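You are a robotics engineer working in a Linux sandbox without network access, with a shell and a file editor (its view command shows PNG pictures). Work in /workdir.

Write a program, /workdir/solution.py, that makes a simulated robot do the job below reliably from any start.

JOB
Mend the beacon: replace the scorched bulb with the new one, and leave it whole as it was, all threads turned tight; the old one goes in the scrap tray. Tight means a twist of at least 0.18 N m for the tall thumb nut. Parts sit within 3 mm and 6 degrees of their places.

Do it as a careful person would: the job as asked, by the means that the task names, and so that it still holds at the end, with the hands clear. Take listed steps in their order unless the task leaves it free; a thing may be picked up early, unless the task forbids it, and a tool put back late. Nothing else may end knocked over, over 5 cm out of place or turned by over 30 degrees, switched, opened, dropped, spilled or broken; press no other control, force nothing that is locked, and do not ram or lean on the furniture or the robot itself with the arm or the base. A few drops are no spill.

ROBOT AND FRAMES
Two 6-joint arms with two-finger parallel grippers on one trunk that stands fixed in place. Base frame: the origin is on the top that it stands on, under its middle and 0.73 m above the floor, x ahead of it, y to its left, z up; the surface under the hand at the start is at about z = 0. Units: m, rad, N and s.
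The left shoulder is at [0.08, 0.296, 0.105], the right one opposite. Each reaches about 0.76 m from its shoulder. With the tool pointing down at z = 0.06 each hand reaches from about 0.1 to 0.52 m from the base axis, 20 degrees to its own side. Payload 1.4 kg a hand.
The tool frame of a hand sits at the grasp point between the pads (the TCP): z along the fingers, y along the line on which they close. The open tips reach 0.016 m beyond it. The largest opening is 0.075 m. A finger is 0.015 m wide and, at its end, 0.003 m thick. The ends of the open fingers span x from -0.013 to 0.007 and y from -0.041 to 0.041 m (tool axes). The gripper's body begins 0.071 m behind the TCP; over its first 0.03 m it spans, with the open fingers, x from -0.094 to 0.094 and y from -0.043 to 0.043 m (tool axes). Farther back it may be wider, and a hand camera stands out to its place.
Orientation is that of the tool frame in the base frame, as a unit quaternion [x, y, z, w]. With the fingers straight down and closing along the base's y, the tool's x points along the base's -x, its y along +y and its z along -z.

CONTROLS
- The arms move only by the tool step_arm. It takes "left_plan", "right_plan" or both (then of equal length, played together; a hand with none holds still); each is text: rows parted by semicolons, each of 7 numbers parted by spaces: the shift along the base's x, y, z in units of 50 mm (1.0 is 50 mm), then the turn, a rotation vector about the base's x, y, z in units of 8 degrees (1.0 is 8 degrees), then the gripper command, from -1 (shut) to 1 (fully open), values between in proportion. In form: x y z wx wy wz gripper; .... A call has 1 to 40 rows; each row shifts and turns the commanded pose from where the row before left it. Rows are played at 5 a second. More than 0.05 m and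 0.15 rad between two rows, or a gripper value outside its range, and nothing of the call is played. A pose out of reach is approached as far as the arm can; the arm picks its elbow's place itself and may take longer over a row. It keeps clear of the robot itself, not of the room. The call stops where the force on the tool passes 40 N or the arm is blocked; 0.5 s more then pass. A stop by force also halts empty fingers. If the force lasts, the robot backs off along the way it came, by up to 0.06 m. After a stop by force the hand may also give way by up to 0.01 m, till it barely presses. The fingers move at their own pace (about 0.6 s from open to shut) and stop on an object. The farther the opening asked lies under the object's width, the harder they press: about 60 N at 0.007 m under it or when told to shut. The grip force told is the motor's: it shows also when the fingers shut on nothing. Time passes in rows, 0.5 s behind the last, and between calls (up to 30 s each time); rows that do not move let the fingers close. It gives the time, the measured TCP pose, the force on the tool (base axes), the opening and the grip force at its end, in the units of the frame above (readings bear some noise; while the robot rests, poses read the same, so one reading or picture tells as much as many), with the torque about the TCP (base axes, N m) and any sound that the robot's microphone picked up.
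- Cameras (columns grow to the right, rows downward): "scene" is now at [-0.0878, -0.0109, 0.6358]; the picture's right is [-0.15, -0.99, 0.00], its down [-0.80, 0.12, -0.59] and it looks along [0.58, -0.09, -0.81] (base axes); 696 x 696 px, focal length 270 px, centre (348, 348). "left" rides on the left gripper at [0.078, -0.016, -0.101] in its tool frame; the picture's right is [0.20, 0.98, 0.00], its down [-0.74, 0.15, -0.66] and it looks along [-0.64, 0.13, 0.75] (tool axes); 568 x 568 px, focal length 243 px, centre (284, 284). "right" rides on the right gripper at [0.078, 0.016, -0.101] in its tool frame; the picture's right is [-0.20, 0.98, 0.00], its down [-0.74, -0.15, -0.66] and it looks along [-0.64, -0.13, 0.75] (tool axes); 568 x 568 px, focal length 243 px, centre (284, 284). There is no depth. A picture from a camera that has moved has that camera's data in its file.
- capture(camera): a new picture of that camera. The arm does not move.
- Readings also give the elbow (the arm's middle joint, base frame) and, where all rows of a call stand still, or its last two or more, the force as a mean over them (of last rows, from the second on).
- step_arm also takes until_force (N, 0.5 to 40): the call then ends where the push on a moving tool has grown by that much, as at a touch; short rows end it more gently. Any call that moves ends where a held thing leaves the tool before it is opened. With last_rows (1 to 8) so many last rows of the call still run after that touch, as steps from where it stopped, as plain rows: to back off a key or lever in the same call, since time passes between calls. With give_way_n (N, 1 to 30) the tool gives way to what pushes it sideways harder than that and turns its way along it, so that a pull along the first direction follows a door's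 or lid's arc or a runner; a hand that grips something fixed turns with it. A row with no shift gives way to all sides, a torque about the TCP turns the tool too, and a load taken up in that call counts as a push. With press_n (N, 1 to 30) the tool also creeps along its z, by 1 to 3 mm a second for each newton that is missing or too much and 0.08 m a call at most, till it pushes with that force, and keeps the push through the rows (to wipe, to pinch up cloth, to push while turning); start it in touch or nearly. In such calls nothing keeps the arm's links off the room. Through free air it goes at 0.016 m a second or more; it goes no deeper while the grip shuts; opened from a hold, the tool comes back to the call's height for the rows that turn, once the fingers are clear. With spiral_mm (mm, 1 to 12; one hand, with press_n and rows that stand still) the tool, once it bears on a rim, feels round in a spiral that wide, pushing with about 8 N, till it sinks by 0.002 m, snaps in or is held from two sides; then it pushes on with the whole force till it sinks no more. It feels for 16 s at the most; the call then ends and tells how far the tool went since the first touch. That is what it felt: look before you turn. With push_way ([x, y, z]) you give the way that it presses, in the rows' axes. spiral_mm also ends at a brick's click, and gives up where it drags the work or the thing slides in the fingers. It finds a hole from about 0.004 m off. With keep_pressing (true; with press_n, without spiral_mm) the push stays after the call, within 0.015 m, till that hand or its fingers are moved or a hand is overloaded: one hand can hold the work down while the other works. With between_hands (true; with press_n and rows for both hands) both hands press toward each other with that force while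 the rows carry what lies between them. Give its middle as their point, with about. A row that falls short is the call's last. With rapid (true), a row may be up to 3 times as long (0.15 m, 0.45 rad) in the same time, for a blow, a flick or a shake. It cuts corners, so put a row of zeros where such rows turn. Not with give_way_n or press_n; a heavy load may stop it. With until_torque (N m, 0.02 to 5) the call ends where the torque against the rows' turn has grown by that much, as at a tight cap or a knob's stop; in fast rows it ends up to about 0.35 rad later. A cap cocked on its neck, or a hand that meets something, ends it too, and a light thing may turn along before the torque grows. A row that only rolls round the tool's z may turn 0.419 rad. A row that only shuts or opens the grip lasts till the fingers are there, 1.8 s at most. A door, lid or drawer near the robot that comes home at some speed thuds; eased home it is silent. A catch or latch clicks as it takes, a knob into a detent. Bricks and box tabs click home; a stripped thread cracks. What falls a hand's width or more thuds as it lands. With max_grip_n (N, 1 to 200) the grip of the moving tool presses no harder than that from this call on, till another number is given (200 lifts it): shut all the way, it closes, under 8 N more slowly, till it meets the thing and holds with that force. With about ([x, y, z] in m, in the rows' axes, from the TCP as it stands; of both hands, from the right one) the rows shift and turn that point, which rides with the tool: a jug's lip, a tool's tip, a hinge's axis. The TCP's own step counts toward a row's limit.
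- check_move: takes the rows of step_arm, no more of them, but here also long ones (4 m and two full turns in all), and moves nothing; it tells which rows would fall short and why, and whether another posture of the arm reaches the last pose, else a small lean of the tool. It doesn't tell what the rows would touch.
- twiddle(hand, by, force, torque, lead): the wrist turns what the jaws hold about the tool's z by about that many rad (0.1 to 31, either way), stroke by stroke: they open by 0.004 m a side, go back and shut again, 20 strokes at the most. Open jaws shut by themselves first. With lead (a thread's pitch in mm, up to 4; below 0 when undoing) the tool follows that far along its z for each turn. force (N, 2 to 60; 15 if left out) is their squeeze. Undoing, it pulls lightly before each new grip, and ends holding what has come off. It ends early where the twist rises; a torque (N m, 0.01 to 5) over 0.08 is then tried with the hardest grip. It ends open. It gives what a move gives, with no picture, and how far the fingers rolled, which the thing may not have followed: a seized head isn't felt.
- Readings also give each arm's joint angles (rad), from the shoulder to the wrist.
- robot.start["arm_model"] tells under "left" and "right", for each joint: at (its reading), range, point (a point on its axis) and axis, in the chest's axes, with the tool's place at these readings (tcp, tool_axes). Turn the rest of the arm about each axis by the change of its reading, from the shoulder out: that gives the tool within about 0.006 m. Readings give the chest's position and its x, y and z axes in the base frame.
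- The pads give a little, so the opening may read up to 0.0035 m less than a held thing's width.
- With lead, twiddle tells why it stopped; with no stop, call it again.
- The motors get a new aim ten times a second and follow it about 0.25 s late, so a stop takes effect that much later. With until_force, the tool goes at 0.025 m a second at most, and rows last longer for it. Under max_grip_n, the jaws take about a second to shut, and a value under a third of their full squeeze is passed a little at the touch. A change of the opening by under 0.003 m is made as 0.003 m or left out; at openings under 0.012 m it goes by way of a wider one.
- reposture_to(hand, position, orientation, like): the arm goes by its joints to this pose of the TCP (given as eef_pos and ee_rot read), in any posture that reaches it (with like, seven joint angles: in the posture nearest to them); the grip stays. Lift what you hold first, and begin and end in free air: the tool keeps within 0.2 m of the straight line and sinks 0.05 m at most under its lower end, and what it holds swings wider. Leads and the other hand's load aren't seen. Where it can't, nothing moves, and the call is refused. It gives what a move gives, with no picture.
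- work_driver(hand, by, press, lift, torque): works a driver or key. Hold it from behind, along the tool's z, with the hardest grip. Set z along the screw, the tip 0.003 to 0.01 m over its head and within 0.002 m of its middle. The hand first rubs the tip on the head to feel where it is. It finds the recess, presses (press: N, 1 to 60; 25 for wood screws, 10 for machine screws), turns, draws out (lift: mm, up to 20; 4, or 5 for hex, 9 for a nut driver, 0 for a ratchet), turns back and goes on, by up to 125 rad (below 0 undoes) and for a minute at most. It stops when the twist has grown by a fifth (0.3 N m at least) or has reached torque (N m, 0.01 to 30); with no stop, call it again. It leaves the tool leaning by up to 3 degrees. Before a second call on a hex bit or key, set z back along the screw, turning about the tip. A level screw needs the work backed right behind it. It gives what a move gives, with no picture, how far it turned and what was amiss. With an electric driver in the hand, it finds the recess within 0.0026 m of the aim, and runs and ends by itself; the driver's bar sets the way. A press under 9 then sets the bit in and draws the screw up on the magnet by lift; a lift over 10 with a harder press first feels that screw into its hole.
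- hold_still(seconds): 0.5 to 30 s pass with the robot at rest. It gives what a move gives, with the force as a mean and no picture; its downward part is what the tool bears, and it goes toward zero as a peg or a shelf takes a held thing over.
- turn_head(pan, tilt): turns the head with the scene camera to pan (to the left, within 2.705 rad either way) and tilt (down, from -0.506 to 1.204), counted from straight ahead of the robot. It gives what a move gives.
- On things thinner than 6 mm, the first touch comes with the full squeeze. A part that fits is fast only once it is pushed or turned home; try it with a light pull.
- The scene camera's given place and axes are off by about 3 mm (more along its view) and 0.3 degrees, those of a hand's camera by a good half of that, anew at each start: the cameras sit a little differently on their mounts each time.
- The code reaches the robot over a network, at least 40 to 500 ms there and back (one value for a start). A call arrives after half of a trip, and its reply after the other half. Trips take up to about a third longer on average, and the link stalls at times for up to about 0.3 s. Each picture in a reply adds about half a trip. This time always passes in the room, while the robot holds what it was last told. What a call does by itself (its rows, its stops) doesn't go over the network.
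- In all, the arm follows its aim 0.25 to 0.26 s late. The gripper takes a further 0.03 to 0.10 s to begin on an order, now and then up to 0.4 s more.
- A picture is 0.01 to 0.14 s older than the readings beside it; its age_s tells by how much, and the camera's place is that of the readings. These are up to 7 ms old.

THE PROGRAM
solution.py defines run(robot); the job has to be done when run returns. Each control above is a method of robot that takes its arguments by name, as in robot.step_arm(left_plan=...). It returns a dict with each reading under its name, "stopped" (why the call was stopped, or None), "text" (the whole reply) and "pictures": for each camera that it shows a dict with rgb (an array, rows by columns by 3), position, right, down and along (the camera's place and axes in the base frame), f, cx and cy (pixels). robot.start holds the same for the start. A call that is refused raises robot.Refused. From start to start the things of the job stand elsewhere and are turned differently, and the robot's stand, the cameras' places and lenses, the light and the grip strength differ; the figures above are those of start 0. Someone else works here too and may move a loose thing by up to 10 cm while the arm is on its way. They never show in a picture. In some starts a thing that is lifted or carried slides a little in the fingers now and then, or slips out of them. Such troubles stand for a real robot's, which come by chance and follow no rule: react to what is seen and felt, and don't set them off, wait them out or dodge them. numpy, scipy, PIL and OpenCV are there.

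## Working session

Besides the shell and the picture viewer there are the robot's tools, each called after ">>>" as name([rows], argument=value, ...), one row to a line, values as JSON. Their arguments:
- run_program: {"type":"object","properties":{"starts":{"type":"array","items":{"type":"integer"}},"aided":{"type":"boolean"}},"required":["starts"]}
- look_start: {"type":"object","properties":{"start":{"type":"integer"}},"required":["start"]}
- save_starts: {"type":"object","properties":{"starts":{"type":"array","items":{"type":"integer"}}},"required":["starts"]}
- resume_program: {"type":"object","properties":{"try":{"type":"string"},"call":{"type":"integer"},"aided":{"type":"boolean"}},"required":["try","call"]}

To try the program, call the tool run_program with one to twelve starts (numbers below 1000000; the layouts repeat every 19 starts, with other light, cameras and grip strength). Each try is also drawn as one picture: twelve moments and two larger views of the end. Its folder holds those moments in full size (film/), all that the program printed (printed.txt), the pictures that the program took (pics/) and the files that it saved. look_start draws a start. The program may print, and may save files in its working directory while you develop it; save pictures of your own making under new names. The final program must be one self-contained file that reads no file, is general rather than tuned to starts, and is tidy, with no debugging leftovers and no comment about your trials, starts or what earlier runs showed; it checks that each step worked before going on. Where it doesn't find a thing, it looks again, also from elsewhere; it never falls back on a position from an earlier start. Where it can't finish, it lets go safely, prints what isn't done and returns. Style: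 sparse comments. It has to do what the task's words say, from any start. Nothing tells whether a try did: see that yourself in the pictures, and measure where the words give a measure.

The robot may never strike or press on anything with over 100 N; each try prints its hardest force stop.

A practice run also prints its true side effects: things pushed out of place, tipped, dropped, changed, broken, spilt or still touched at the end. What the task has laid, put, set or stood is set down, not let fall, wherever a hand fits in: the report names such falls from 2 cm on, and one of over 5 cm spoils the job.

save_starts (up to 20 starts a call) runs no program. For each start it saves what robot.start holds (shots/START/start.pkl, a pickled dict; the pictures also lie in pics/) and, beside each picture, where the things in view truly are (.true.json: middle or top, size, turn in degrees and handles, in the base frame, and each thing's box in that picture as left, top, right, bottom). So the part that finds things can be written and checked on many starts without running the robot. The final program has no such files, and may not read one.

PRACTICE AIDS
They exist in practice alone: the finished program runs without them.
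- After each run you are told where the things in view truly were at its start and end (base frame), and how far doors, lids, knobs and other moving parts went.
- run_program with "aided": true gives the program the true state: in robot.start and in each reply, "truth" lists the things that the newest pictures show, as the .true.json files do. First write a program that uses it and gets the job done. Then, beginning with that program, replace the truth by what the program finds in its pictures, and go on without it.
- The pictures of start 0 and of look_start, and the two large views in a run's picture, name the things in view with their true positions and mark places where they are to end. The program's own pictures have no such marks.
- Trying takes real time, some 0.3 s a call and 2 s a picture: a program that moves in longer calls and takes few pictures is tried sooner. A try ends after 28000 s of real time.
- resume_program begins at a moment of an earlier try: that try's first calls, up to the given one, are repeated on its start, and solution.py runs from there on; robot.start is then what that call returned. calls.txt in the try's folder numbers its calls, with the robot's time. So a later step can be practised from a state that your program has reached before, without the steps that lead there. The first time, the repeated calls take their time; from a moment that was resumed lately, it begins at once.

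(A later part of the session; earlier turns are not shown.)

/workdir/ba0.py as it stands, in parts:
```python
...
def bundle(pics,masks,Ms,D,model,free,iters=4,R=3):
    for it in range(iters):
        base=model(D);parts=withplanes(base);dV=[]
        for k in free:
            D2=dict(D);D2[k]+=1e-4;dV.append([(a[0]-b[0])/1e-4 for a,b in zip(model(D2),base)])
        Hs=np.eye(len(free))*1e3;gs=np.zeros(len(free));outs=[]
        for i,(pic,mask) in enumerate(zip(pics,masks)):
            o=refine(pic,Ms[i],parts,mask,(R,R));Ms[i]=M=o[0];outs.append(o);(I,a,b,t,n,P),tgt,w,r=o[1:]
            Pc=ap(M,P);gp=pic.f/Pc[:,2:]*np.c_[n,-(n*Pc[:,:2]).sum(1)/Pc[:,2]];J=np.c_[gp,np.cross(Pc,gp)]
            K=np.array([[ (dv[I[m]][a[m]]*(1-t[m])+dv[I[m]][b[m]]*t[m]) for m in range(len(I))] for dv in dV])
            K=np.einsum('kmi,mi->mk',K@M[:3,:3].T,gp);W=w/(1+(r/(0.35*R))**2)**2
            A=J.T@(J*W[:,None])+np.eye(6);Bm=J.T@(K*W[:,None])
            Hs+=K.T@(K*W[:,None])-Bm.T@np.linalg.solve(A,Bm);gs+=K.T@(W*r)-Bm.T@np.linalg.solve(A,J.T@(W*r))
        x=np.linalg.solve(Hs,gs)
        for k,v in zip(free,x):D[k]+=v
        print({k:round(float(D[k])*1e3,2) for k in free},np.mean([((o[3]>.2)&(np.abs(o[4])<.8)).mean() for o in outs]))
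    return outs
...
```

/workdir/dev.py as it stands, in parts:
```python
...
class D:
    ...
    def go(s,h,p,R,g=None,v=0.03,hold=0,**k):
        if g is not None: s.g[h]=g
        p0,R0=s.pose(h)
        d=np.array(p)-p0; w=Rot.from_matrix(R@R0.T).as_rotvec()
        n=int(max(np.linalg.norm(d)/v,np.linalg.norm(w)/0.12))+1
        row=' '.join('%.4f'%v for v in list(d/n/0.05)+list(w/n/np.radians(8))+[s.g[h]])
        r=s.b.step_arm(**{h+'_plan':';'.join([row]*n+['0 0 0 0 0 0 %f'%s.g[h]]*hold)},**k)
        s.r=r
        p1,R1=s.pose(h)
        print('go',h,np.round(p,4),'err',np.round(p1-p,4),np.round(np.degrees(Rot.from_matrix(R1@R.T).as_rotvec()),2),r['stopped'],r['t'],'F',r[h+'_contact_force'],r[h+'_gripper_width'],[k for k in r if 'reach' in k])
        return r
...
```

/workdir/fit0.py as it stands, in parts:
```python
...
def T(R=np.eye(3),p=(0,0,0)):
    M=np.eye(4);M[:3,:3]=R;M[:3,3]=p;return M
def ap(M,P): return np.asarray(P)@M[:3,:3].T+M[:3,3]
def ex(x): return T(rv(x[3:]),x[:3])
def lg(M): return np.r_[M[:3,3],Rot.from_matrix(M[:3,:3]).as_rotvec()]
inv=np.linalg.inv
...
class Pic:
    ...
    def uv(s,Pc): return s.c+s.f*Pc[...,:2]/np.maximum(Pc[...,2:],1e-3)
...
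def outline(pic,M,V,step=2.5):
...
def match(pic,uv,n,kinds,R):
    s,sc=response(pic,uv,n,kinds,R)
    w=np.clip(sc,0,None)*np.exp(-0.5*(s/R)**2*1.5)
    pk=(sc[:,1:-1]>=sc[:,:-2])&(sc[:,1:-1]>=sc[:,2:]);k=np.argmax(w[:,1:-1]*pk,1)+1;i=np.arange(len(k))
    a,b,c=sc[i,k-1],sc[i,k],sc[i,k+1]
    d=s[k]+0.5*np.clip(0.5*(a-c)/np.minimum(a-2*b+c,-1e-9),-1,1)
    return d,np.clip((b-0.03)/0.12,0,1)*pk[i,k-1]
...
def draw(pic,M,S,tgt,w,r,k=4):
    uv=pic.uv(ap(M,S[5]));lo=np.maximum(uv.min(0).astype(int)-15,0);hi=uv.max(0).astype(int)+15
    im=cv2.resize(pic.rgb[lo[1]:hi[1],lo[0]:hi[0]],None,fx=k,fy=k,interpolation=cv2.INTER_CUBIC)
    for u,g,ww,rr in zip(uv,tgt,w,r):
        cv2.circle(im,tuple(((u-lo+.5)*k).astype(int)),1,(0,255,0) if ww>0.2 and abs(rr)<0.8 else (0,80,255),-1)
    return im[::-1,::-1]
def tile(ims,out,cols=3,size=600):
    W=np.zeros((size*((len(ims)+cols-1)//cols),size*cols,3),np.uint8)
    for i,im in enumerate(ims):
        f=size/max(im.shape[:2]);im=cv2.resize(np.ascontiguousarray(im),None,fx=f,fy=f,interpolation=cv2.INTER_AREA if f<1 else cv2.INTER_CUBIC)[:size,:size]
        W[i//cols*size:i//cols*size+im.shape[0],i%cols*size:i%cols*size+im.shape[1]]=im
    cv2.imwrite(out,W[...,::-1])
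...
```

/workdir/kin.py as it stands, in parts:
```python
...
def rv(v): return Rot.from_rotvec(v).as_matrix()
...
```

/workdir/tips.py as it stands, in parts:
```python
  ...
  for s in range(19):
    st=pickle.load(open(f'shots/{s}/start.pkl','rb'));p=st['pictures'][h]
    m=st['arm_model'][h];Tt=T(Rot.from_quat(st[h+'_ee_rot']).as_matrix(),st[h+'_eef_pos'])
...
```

View /workdir/v/m.png

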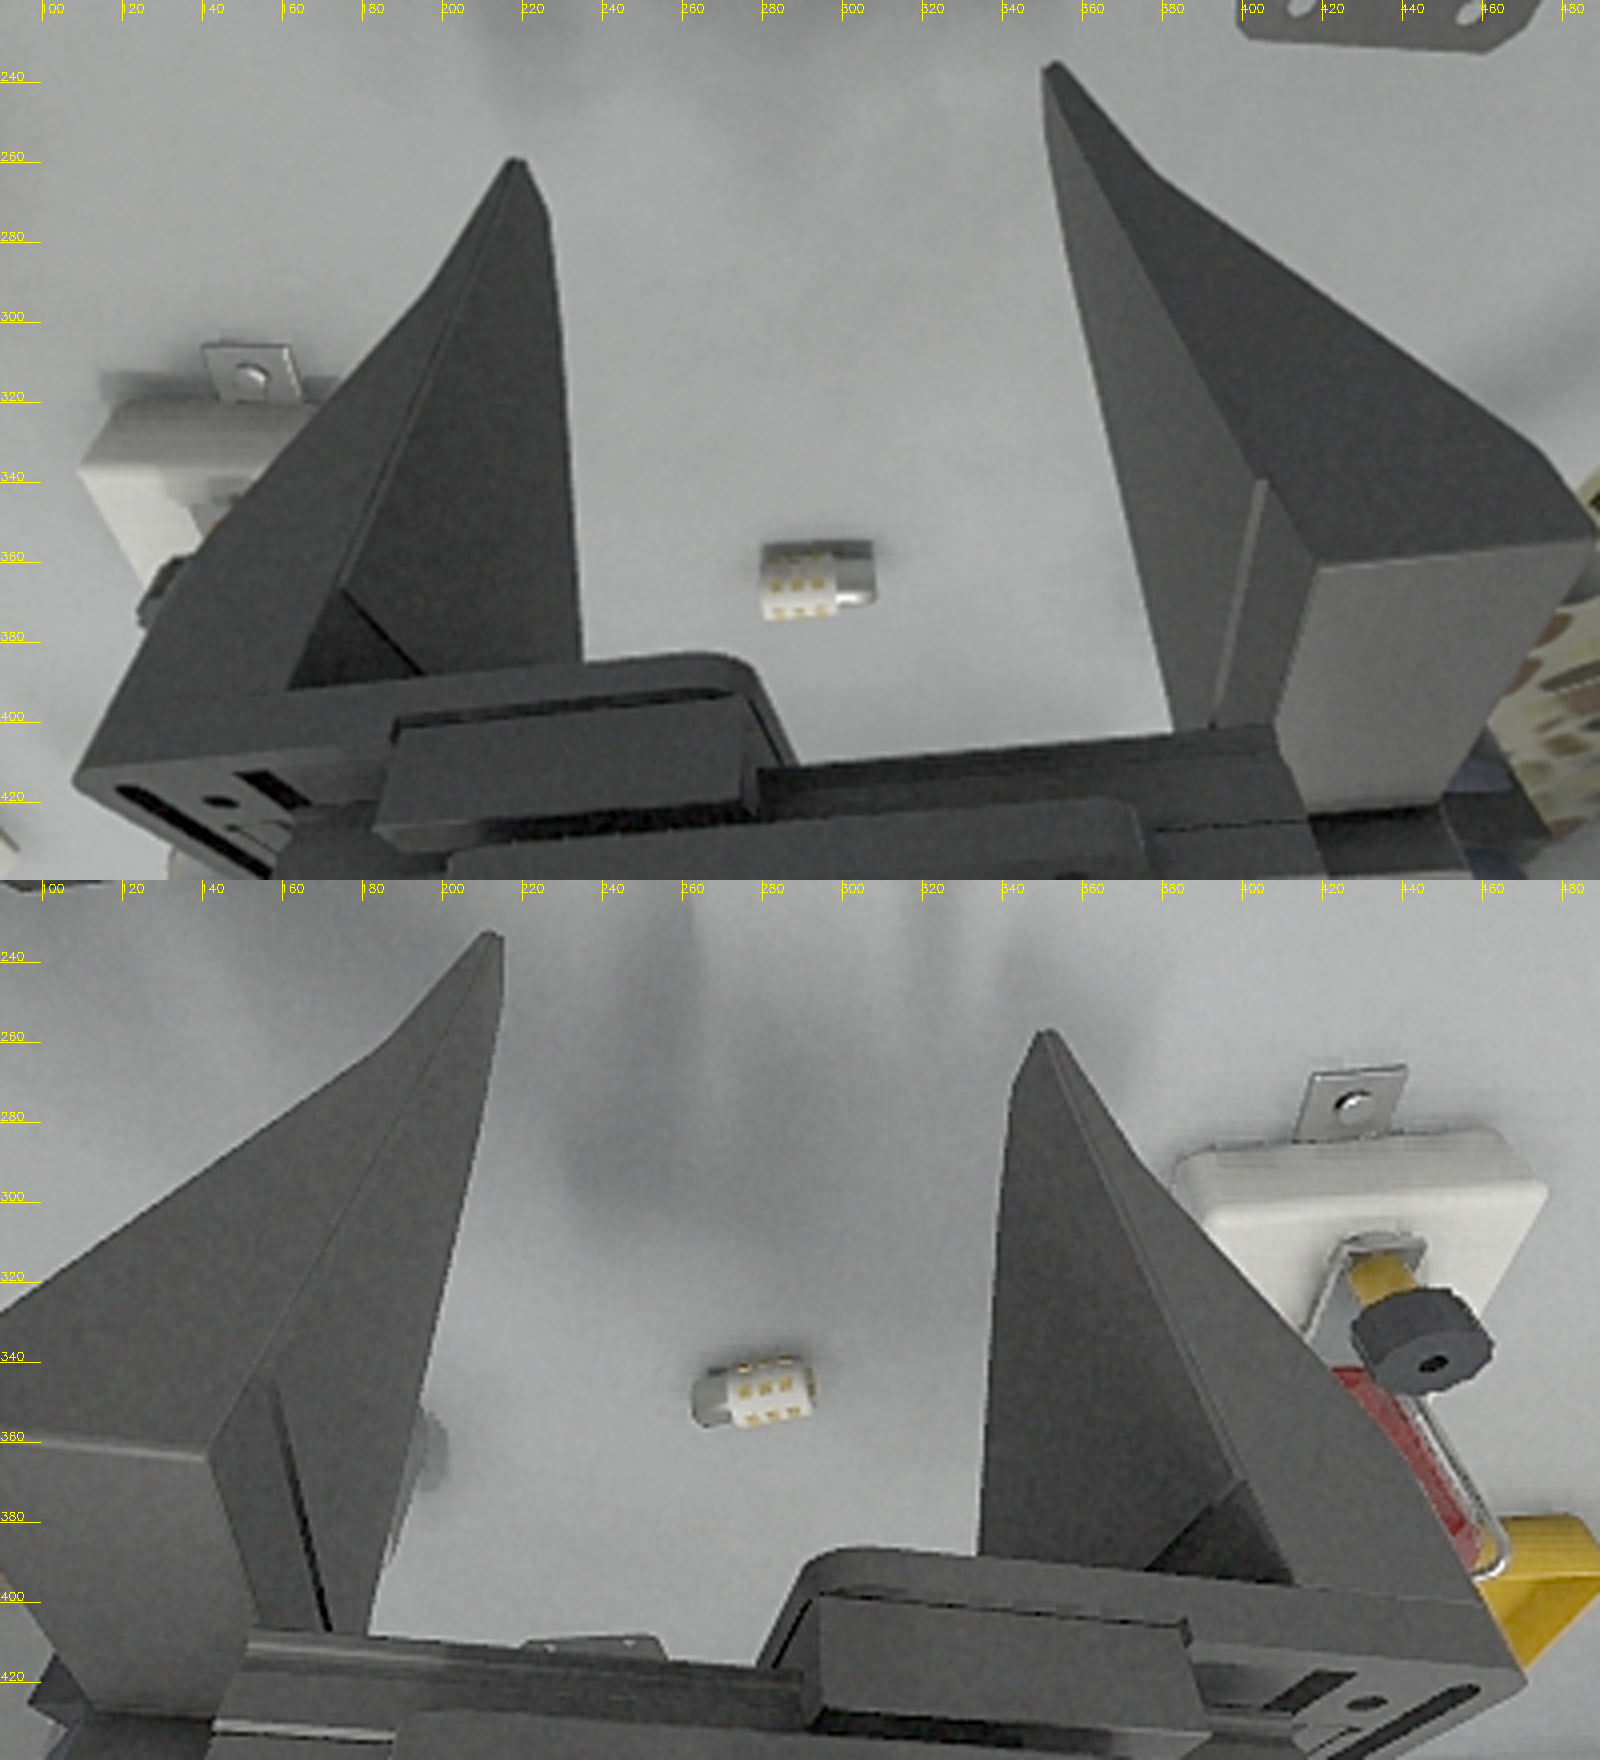

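```bash
cd /workdir; cat > fing.py <<'EOF'
from fit0 import *
np.set_printoptions(precision=2,suppress=True,linewidth=150)
X0={'right':T(rv(np.radians([-29.47,-36.25,96.83])),[.0774,.0162,-.10145]),'left':T(rv(np.radians([-34.33,-27.95,74.72])),[.0775,-.0159,-.1007])}
data=[]
for s in range(19):
    st=pickle.load(open(f'shots/{s}/start.pkl','rb'))
    for h in X0: data.append(((s,h),Pic(st['pictures'][h]),st[h+'_gripper_width']))
for s in (5,11):
    for e in pickle.load(open(f'runs/004_start{s}/log.pkl','rb'))['log']: data.append(((s,e['cam']),Pic(e['pic']),e['r'][e['cam']+'_gripper_width']))
def bp(h,u,v,y):
    X=X0[h];d=X[:3,:3]@[(u-283.5)/242.6,(v-283.5)/242.6,1];return (X[:3,3]+d*(y-X[1,3])/d[1])*1e3
for u,v in [(220,259),(227,274),(231,320),(235,384),(175,367),(197,310)]: print(bp('right',u,v,-.0375))
for u,v in [(350,238),(351,252),(364,312),(382,400),(405,339),(418,361)]: print(bp('right',u,v,.0375))
D=dict(xa=.002,xb=-.007,zt=.016,t0=.002,x1=.006,t1=.006,z1=-.006,b1=-.014,x2=.018,t2=.025,b2=-.028,b3=-.02,y0=0)
def model(D,w):
    g=type('g',(),D);P=[]
    L=[(g.zt,g.xa,g.xb,g.t0),(g.z1,g.x1,g.b1,g.t1),(-.045,g.x2,g.b2,g.t2)]
    for sg in(-1,1):
        for a,b in zip(L,L[1:]):
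            P.append((np.array([(x,sg*(w/2+g.y0+y),z) for z,x0,x1,t in(a,b) for x,y in((x0,0),(x1,0),(x0,t),(x1,t*.3))]),'dark'))
    return P
free='xa xb zt t0 x1 t1 z1 b1 x2 t2 b2 y0'.split();keys=sorted({d[0] for d in data});dx={k:np.zeros(6) for k in keys};nf=len(free)
for it,R in enumerate((8,8,6,6,4,4,3,3,2,2,2)):
    N=nf+6*len(keys);H=np.zeros((N,N));g=np.zeros(N);H[:nf,:nf]=np.eye(nf)*1e4;ims=[];rs=[]
    for i,k in enumerate(keys):
        pr=1/np.array([.0012]*3+[.002]*3)**2*3;s=slice(nf+6*i,nf+6*i+6);H[s,s]+=np.diag(pr);g[s]-=pr*dx[k]
    for k,pic,w in data:
        M=ex(dx[k])@inv(X0[k[1]]);base=model(D,w);dV=[]
        for f in free:
            D2=dict(D);D2[f]+=1e-4;dV.append([(a[0]-b[0])/1e-4 for a,b in zip(model(D2,w),base)])
        o=inv(M)[:3,3];S=[]
        for i,(V,kind) in enumerate(base):
            a,b,t,n=outline(pic,M,V);P=V[a]*(1-t[:,None])+V[b]*t[:,None];ok=~((np.abs(V[a,2]-V[b,2])<1e-6)&(V[a,2]<.01))&(P[:,2]>-.04)
            S.append([x[ok] for x in(np.full(len(a),i),a,b,t,n,P)])
        I,a,b,t,n,P=S=[np.concatenate(x) for x in zip(*S)]
        Pc=ap(M,P);uv=pic.uv(Pc);r,wt=match(pic,uv,n,np.array(['dark']*len(I)),R);wt*=uv[:,1]<375
        gp=pic.f/Pc[:,2:]*np.c_[n,-(n*Pc[:,:2]).sum(1)/Pc[:,2]];J=np.c_[gp,np.cross(Pc,gp)]
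        K=np.array([[ (dv[I[m]][a[m]]*(1-t[m])+dv[I[m]][b[m]]*t[m]) for m in range(len(I))] for dv in dV]);K=np.einsum('kmi,mi->mk',K@M[:3,:3].T,gp)
        W=wt/(1+(r/(0.4*R))**2)**2;ix=np.r_[:nf,nf+6*keys.index(k)+np.arange(6)];A=np.c_[K,J]
        H[np.ix_(ix,ix)]+=A.T@(A*W[:,None]);g[ix]+=A.T@(W*r);rs+=list(np.abs(r[wt>.2]));ims.append(draw(pic,M,S,uv,wt,r))
    x=np.linalg.solve(H,g)
    for f,v in zip(free,x):D[f]+=v
    for i,k in enumerate(keys):dx[k]+=x[nf+6*i:nf+6*i+6]
    print({k:round(float(D[k])*1e3,2) for k in free},np.median(rs))
for h in X0:
    A=np.array([lg(X0[h]@inv(ex(dx[k]))@inv(X0[h]))*0+np.r_[(X0[h]@inv(ex(dx[k])))[:3,3]-X0[h][:3,3],dx[k][3:]] for k in keys if k[1]==h])*1e3;print(h,A.mean(0),A.std(0),A[2])
tile([ims[i] for i in(38,40,44,2)],'v/m.png',2,700)
EOF
python fing.py
```

```text
[  3.56 -37.5   16.22]
[ -8.12 -37.5   16.31]
[-26.03 -37.5   -5.94]
[-46.76 -37.5  -35.5 ]
[  8.05 -37.5  -56.01]
[  7.41 -37.5  -28.07]
[ 4.44 37.5  12.91]
[-3.6  37.5  11.28]
[-20.55  37.5  -18.19]
[-43.38  37.5  -52.32]
[ 16.93  37.5  -61.44]
[ 18.8   37.5  -69.24]
{'xa': 3.94, 'xb': -6.04, 'zt': 15.62, 't0': 3.15, 'x1': 5.76, 't1': 7.06, 'z1': -8.12, 'b1': -21.56, 'x2': 17.85, 't2': 26.0, 'b2': -34.68, 'y0': 0.1} 2.704301133751869
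{'xa': 4.79, 'xb': -6.8, 'zt': 16.1, 't0': 2.7, 'x1': 5.73, 't1': 6.96, 'z1': -10.12, 'b1': -26.44, 'x2': 18.47, 't2': 25.47, 'b2': -41.39, 'y0': 0.32} 1.046264972537756
{'xa': 4.88, 'xb': -7.21, 'zt': 16.33, 't0': 2.61, 'x1': 5.86, 't1': 6.93, 'z1': -11.57, 'b1': -28.47, 'x2': 18.29, 't2': 26.6, 'b2': -44.23, 'y0': 0.41} 0.37715839222073555
{'xa': 4.8, 'xb': -7.59, 'zt': 16.56, 't0': 2.54, 'x1': 6.06, 't1': 6.94, 'z1': -12.98, 'b1': -29.86, 'x2': 18.16, 't2': 27.58, 'b2': -46.1, 'y0': 0.5} 0.3298145681619644
{'xa': 4.83, 'xb': -7.62, 'zt': 16.53, 't0': 2.5, 'x1': 6.15, 't1': 7.01, 'z1': -13.67, 'b1': -30.39, 'x2': 17.88, 't2': 28.65, 'b2': -46.23, 'y0': 0.51} 0.3359699100255966
{'xa': 4.83, 'xb': -7.69, 'zt': 16.51, 't0': 2.48, 'x1': 6.19, 't1': 7.09, 'z1': -14.27, 'b1': -30.79, 'x2': 17.82, 't2': 29.1, 'b2': -46.36, 'y0': 0.51} 0.3375602066516876
{'xa': 4.88, 'xb': -7.64, 'zt': 16.42, 't0': 2.46, 'x1': 6.23, 't1': 7.15, 'z1': -14.55, 'b1': -30.9, 'x2': 17.51, 't2': 29.92, 'b2': -45.8, 'y0': 0.48} 0.3304158002138138
{'xa': 4.9, 'xb': -7.63, 'zt': 16.38, 't0': 2.46, 'x1': 6.23, 't1': 7.22, 'z1': -14.8, 'b1': -31.02, 'x2': 17.15, 't2': 30.84, 'b2': -45.34, 'y0': 0.47} 0.3270404413342476
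{'xa': 4.97, 'xb': -7.54, 'zt': 16.26, 't0': 2.46, 'x1': 6.23, 't1': 7.28, 'z1': -14.9, 'b1': -30.92, 'x2': 16.63, 't2': 32.29, 'b2': -44.03, 'y0': 0.42} 0.3014836311340332
{'xa': 5.02, 'xb': -7.48, 'zt': 16.17, 't0': 2.47, 'x1': 6.19, 't1': 7.36, 'z1': -14.95, 'b1': -30.79, 'x2': 16.22, 't2': 33.5, 'b2': -43.04, 'y0': 0.39} 0.28016526997089386
{'xa': 5.06, 'xb': -7.45, 'zt': 16.12, 't0': 2.48, 'x1': 6.13, 't1': 7.44, 'z1': -14.99, 'b1': -30.7, 'x2': 15.94, 't2': 34.34, 'b2': -42.42, 'y0': 0.36} 0.2674044519662857
right [-0.03  0.15 -0.08 -0.06 -0.17 -0.48] [1.1  0.84 1.09 0.3  0.34 0.25] [ 0.53  1.17  0.12 -0.3  -0.47 -0.36]
left [ 0.03  0.02  0.08 -0.12  0.11  0.53] [1.24 0.74 0.95 0.29 0.38 0.35] [ 0.67 -0.44  0.55 -0.38  0.21  0.35]
```

View /workdir/v/m.png

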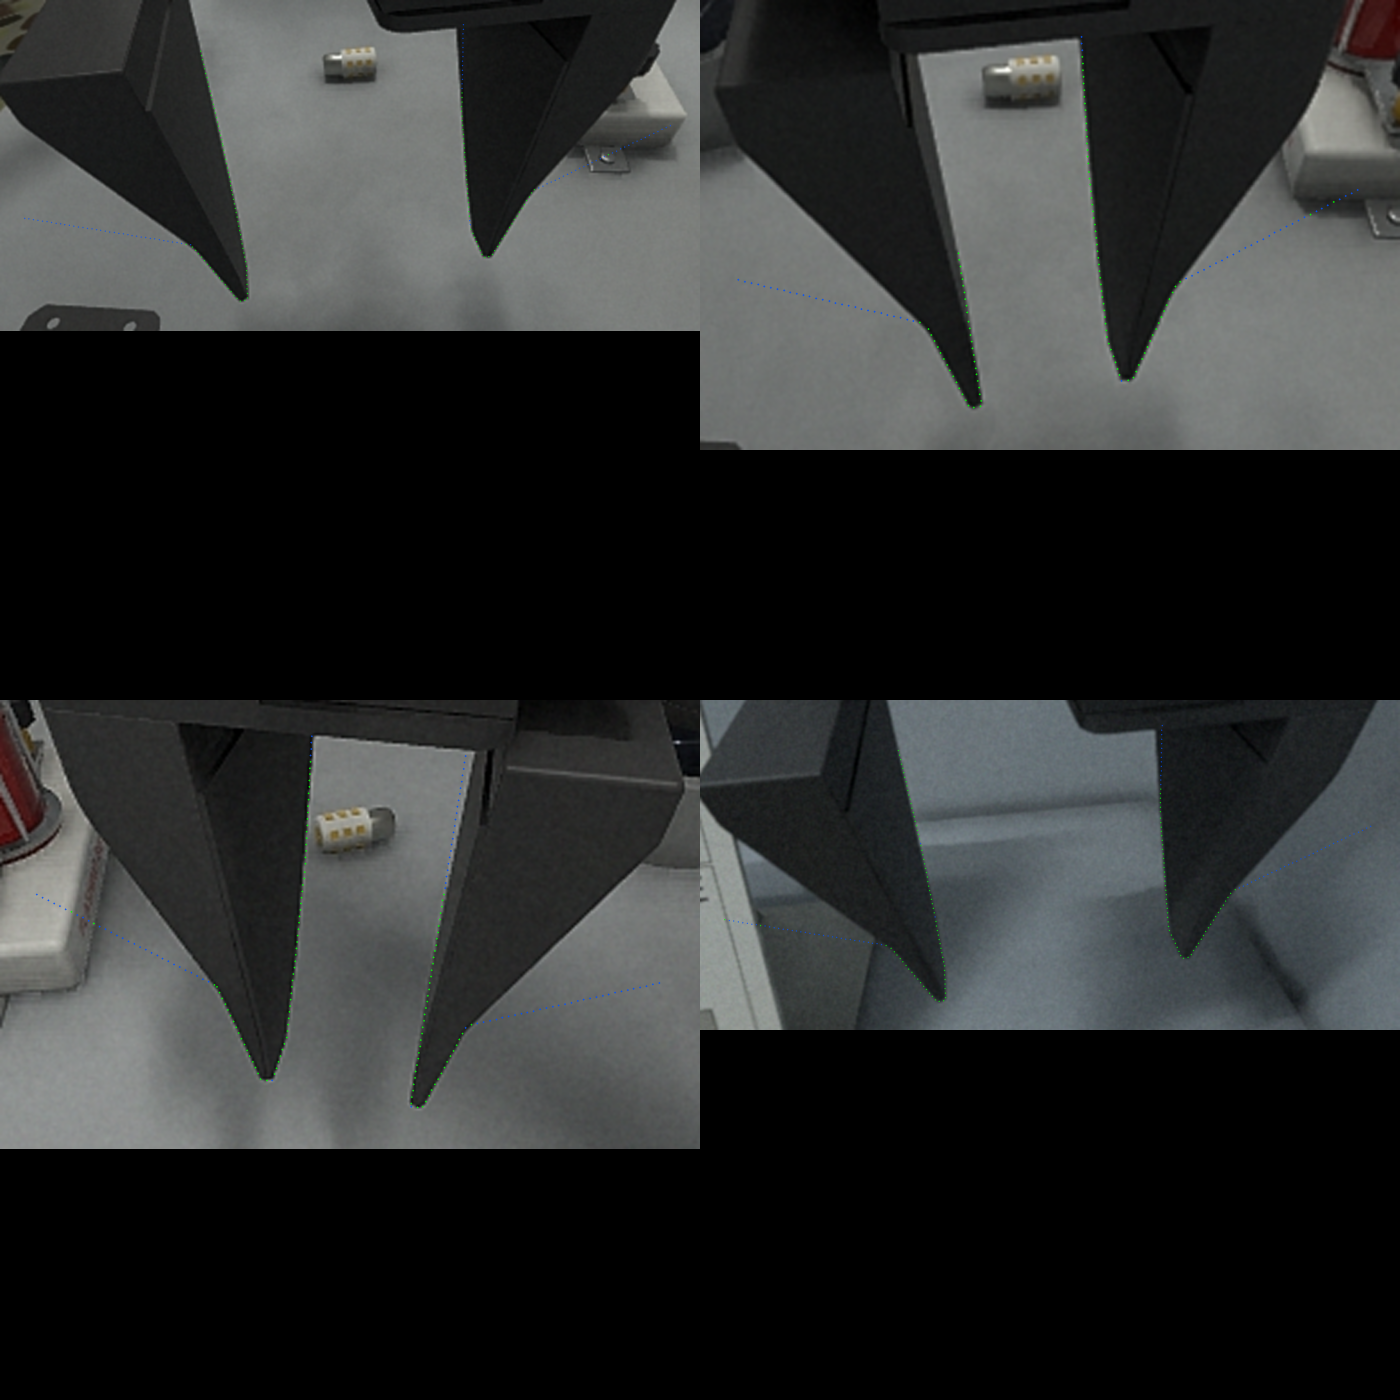

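```bash
cd /workdir; sed -i 's/^D=dict.*/D=dict(xa=.005,xb=-.0075,zt=.016,t0=.0025,x1=.006,t1=.0065,z1=-.012,b1=-.028,x2=.011,t2=.016,b2=-.044,y0=0)/; s/enumerate((8,8,6,6,4,4,3,3,2,2,2))/enumerate((8,8,6,6,4,4,3,3,3,3,2,2,2,2,2,2))/' fing.py; python fing.py | tail -7
```

```text
{'xa': 4.83, 'xb': -7.59, 'zt': 16.5, 't0': 2.47, 'x1': 5.91, 't1': 6.89, 'z1': -12.21, 'b1': -29.56, 'x2': 5.98, 't2': 20.55, 'b2': -44.82, 'y0': 0.51} 0.18661166727542877
{'xa': 4.9, 'xb': -7.48, 'zt': 16.39, 't0': 2.5, 'x1': 5.9, 't1': 6.94, 'z1': -12.19, 'b1': -29.36, 'x2': 5.96, 't2': 20.61, 'b2': -43.71, 'y0': 0.46} 0.17336221784353256
{'xa': 4.95, 'xb': -7.41, 'zt': 16.3, 't0': 2.52, 'x1': 5.87, 't1': 6.99, 'z1': -12.14, 'b1': -29.15, 'x2': 5.95, 't2': 20.66, 'b2': -43.01, 'y0': 0.43} 0.16110560297966003
{'xa': 4.97, 'xb': -7.35, 'zt': 16.25, 't0': 2.54, 'x1': 5.85, 't1': 7.01, 'z1': -12.07, 'b1': -29.0, 'x2': 5.93, 't2': 20.7, 'b2': -42.57, 'y0': 0.4} 0.152480810880661
{'xa': 4.99, 'xb': -7.3, 'zt': 16.2, 't0': 2.55, 'x1': 5.83, 't1': 7.03, 'z1': -12.04, 'b1': -28.88, 'x2': 5.93, 't2': 20.72, 'b2': -42.29, 'y0': 0.38} 0.15145590901374817
right [-0.03  0.19 -0.06 -0.01 -0.14 -0.25] [1.1  0.87 1.14 0.29 0.31 0.48] [ 0.5   1.27  0.06 -0.29 -0.3   0.1 ]
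left [ 0.03 -0.    0.06 -0.12  0.13  0.43] [1.24 0.74 0.99 0.3  0.37 0.4 ] [ 0.66 -0.52  0.6  -0.3   0.01 -0.19]
```

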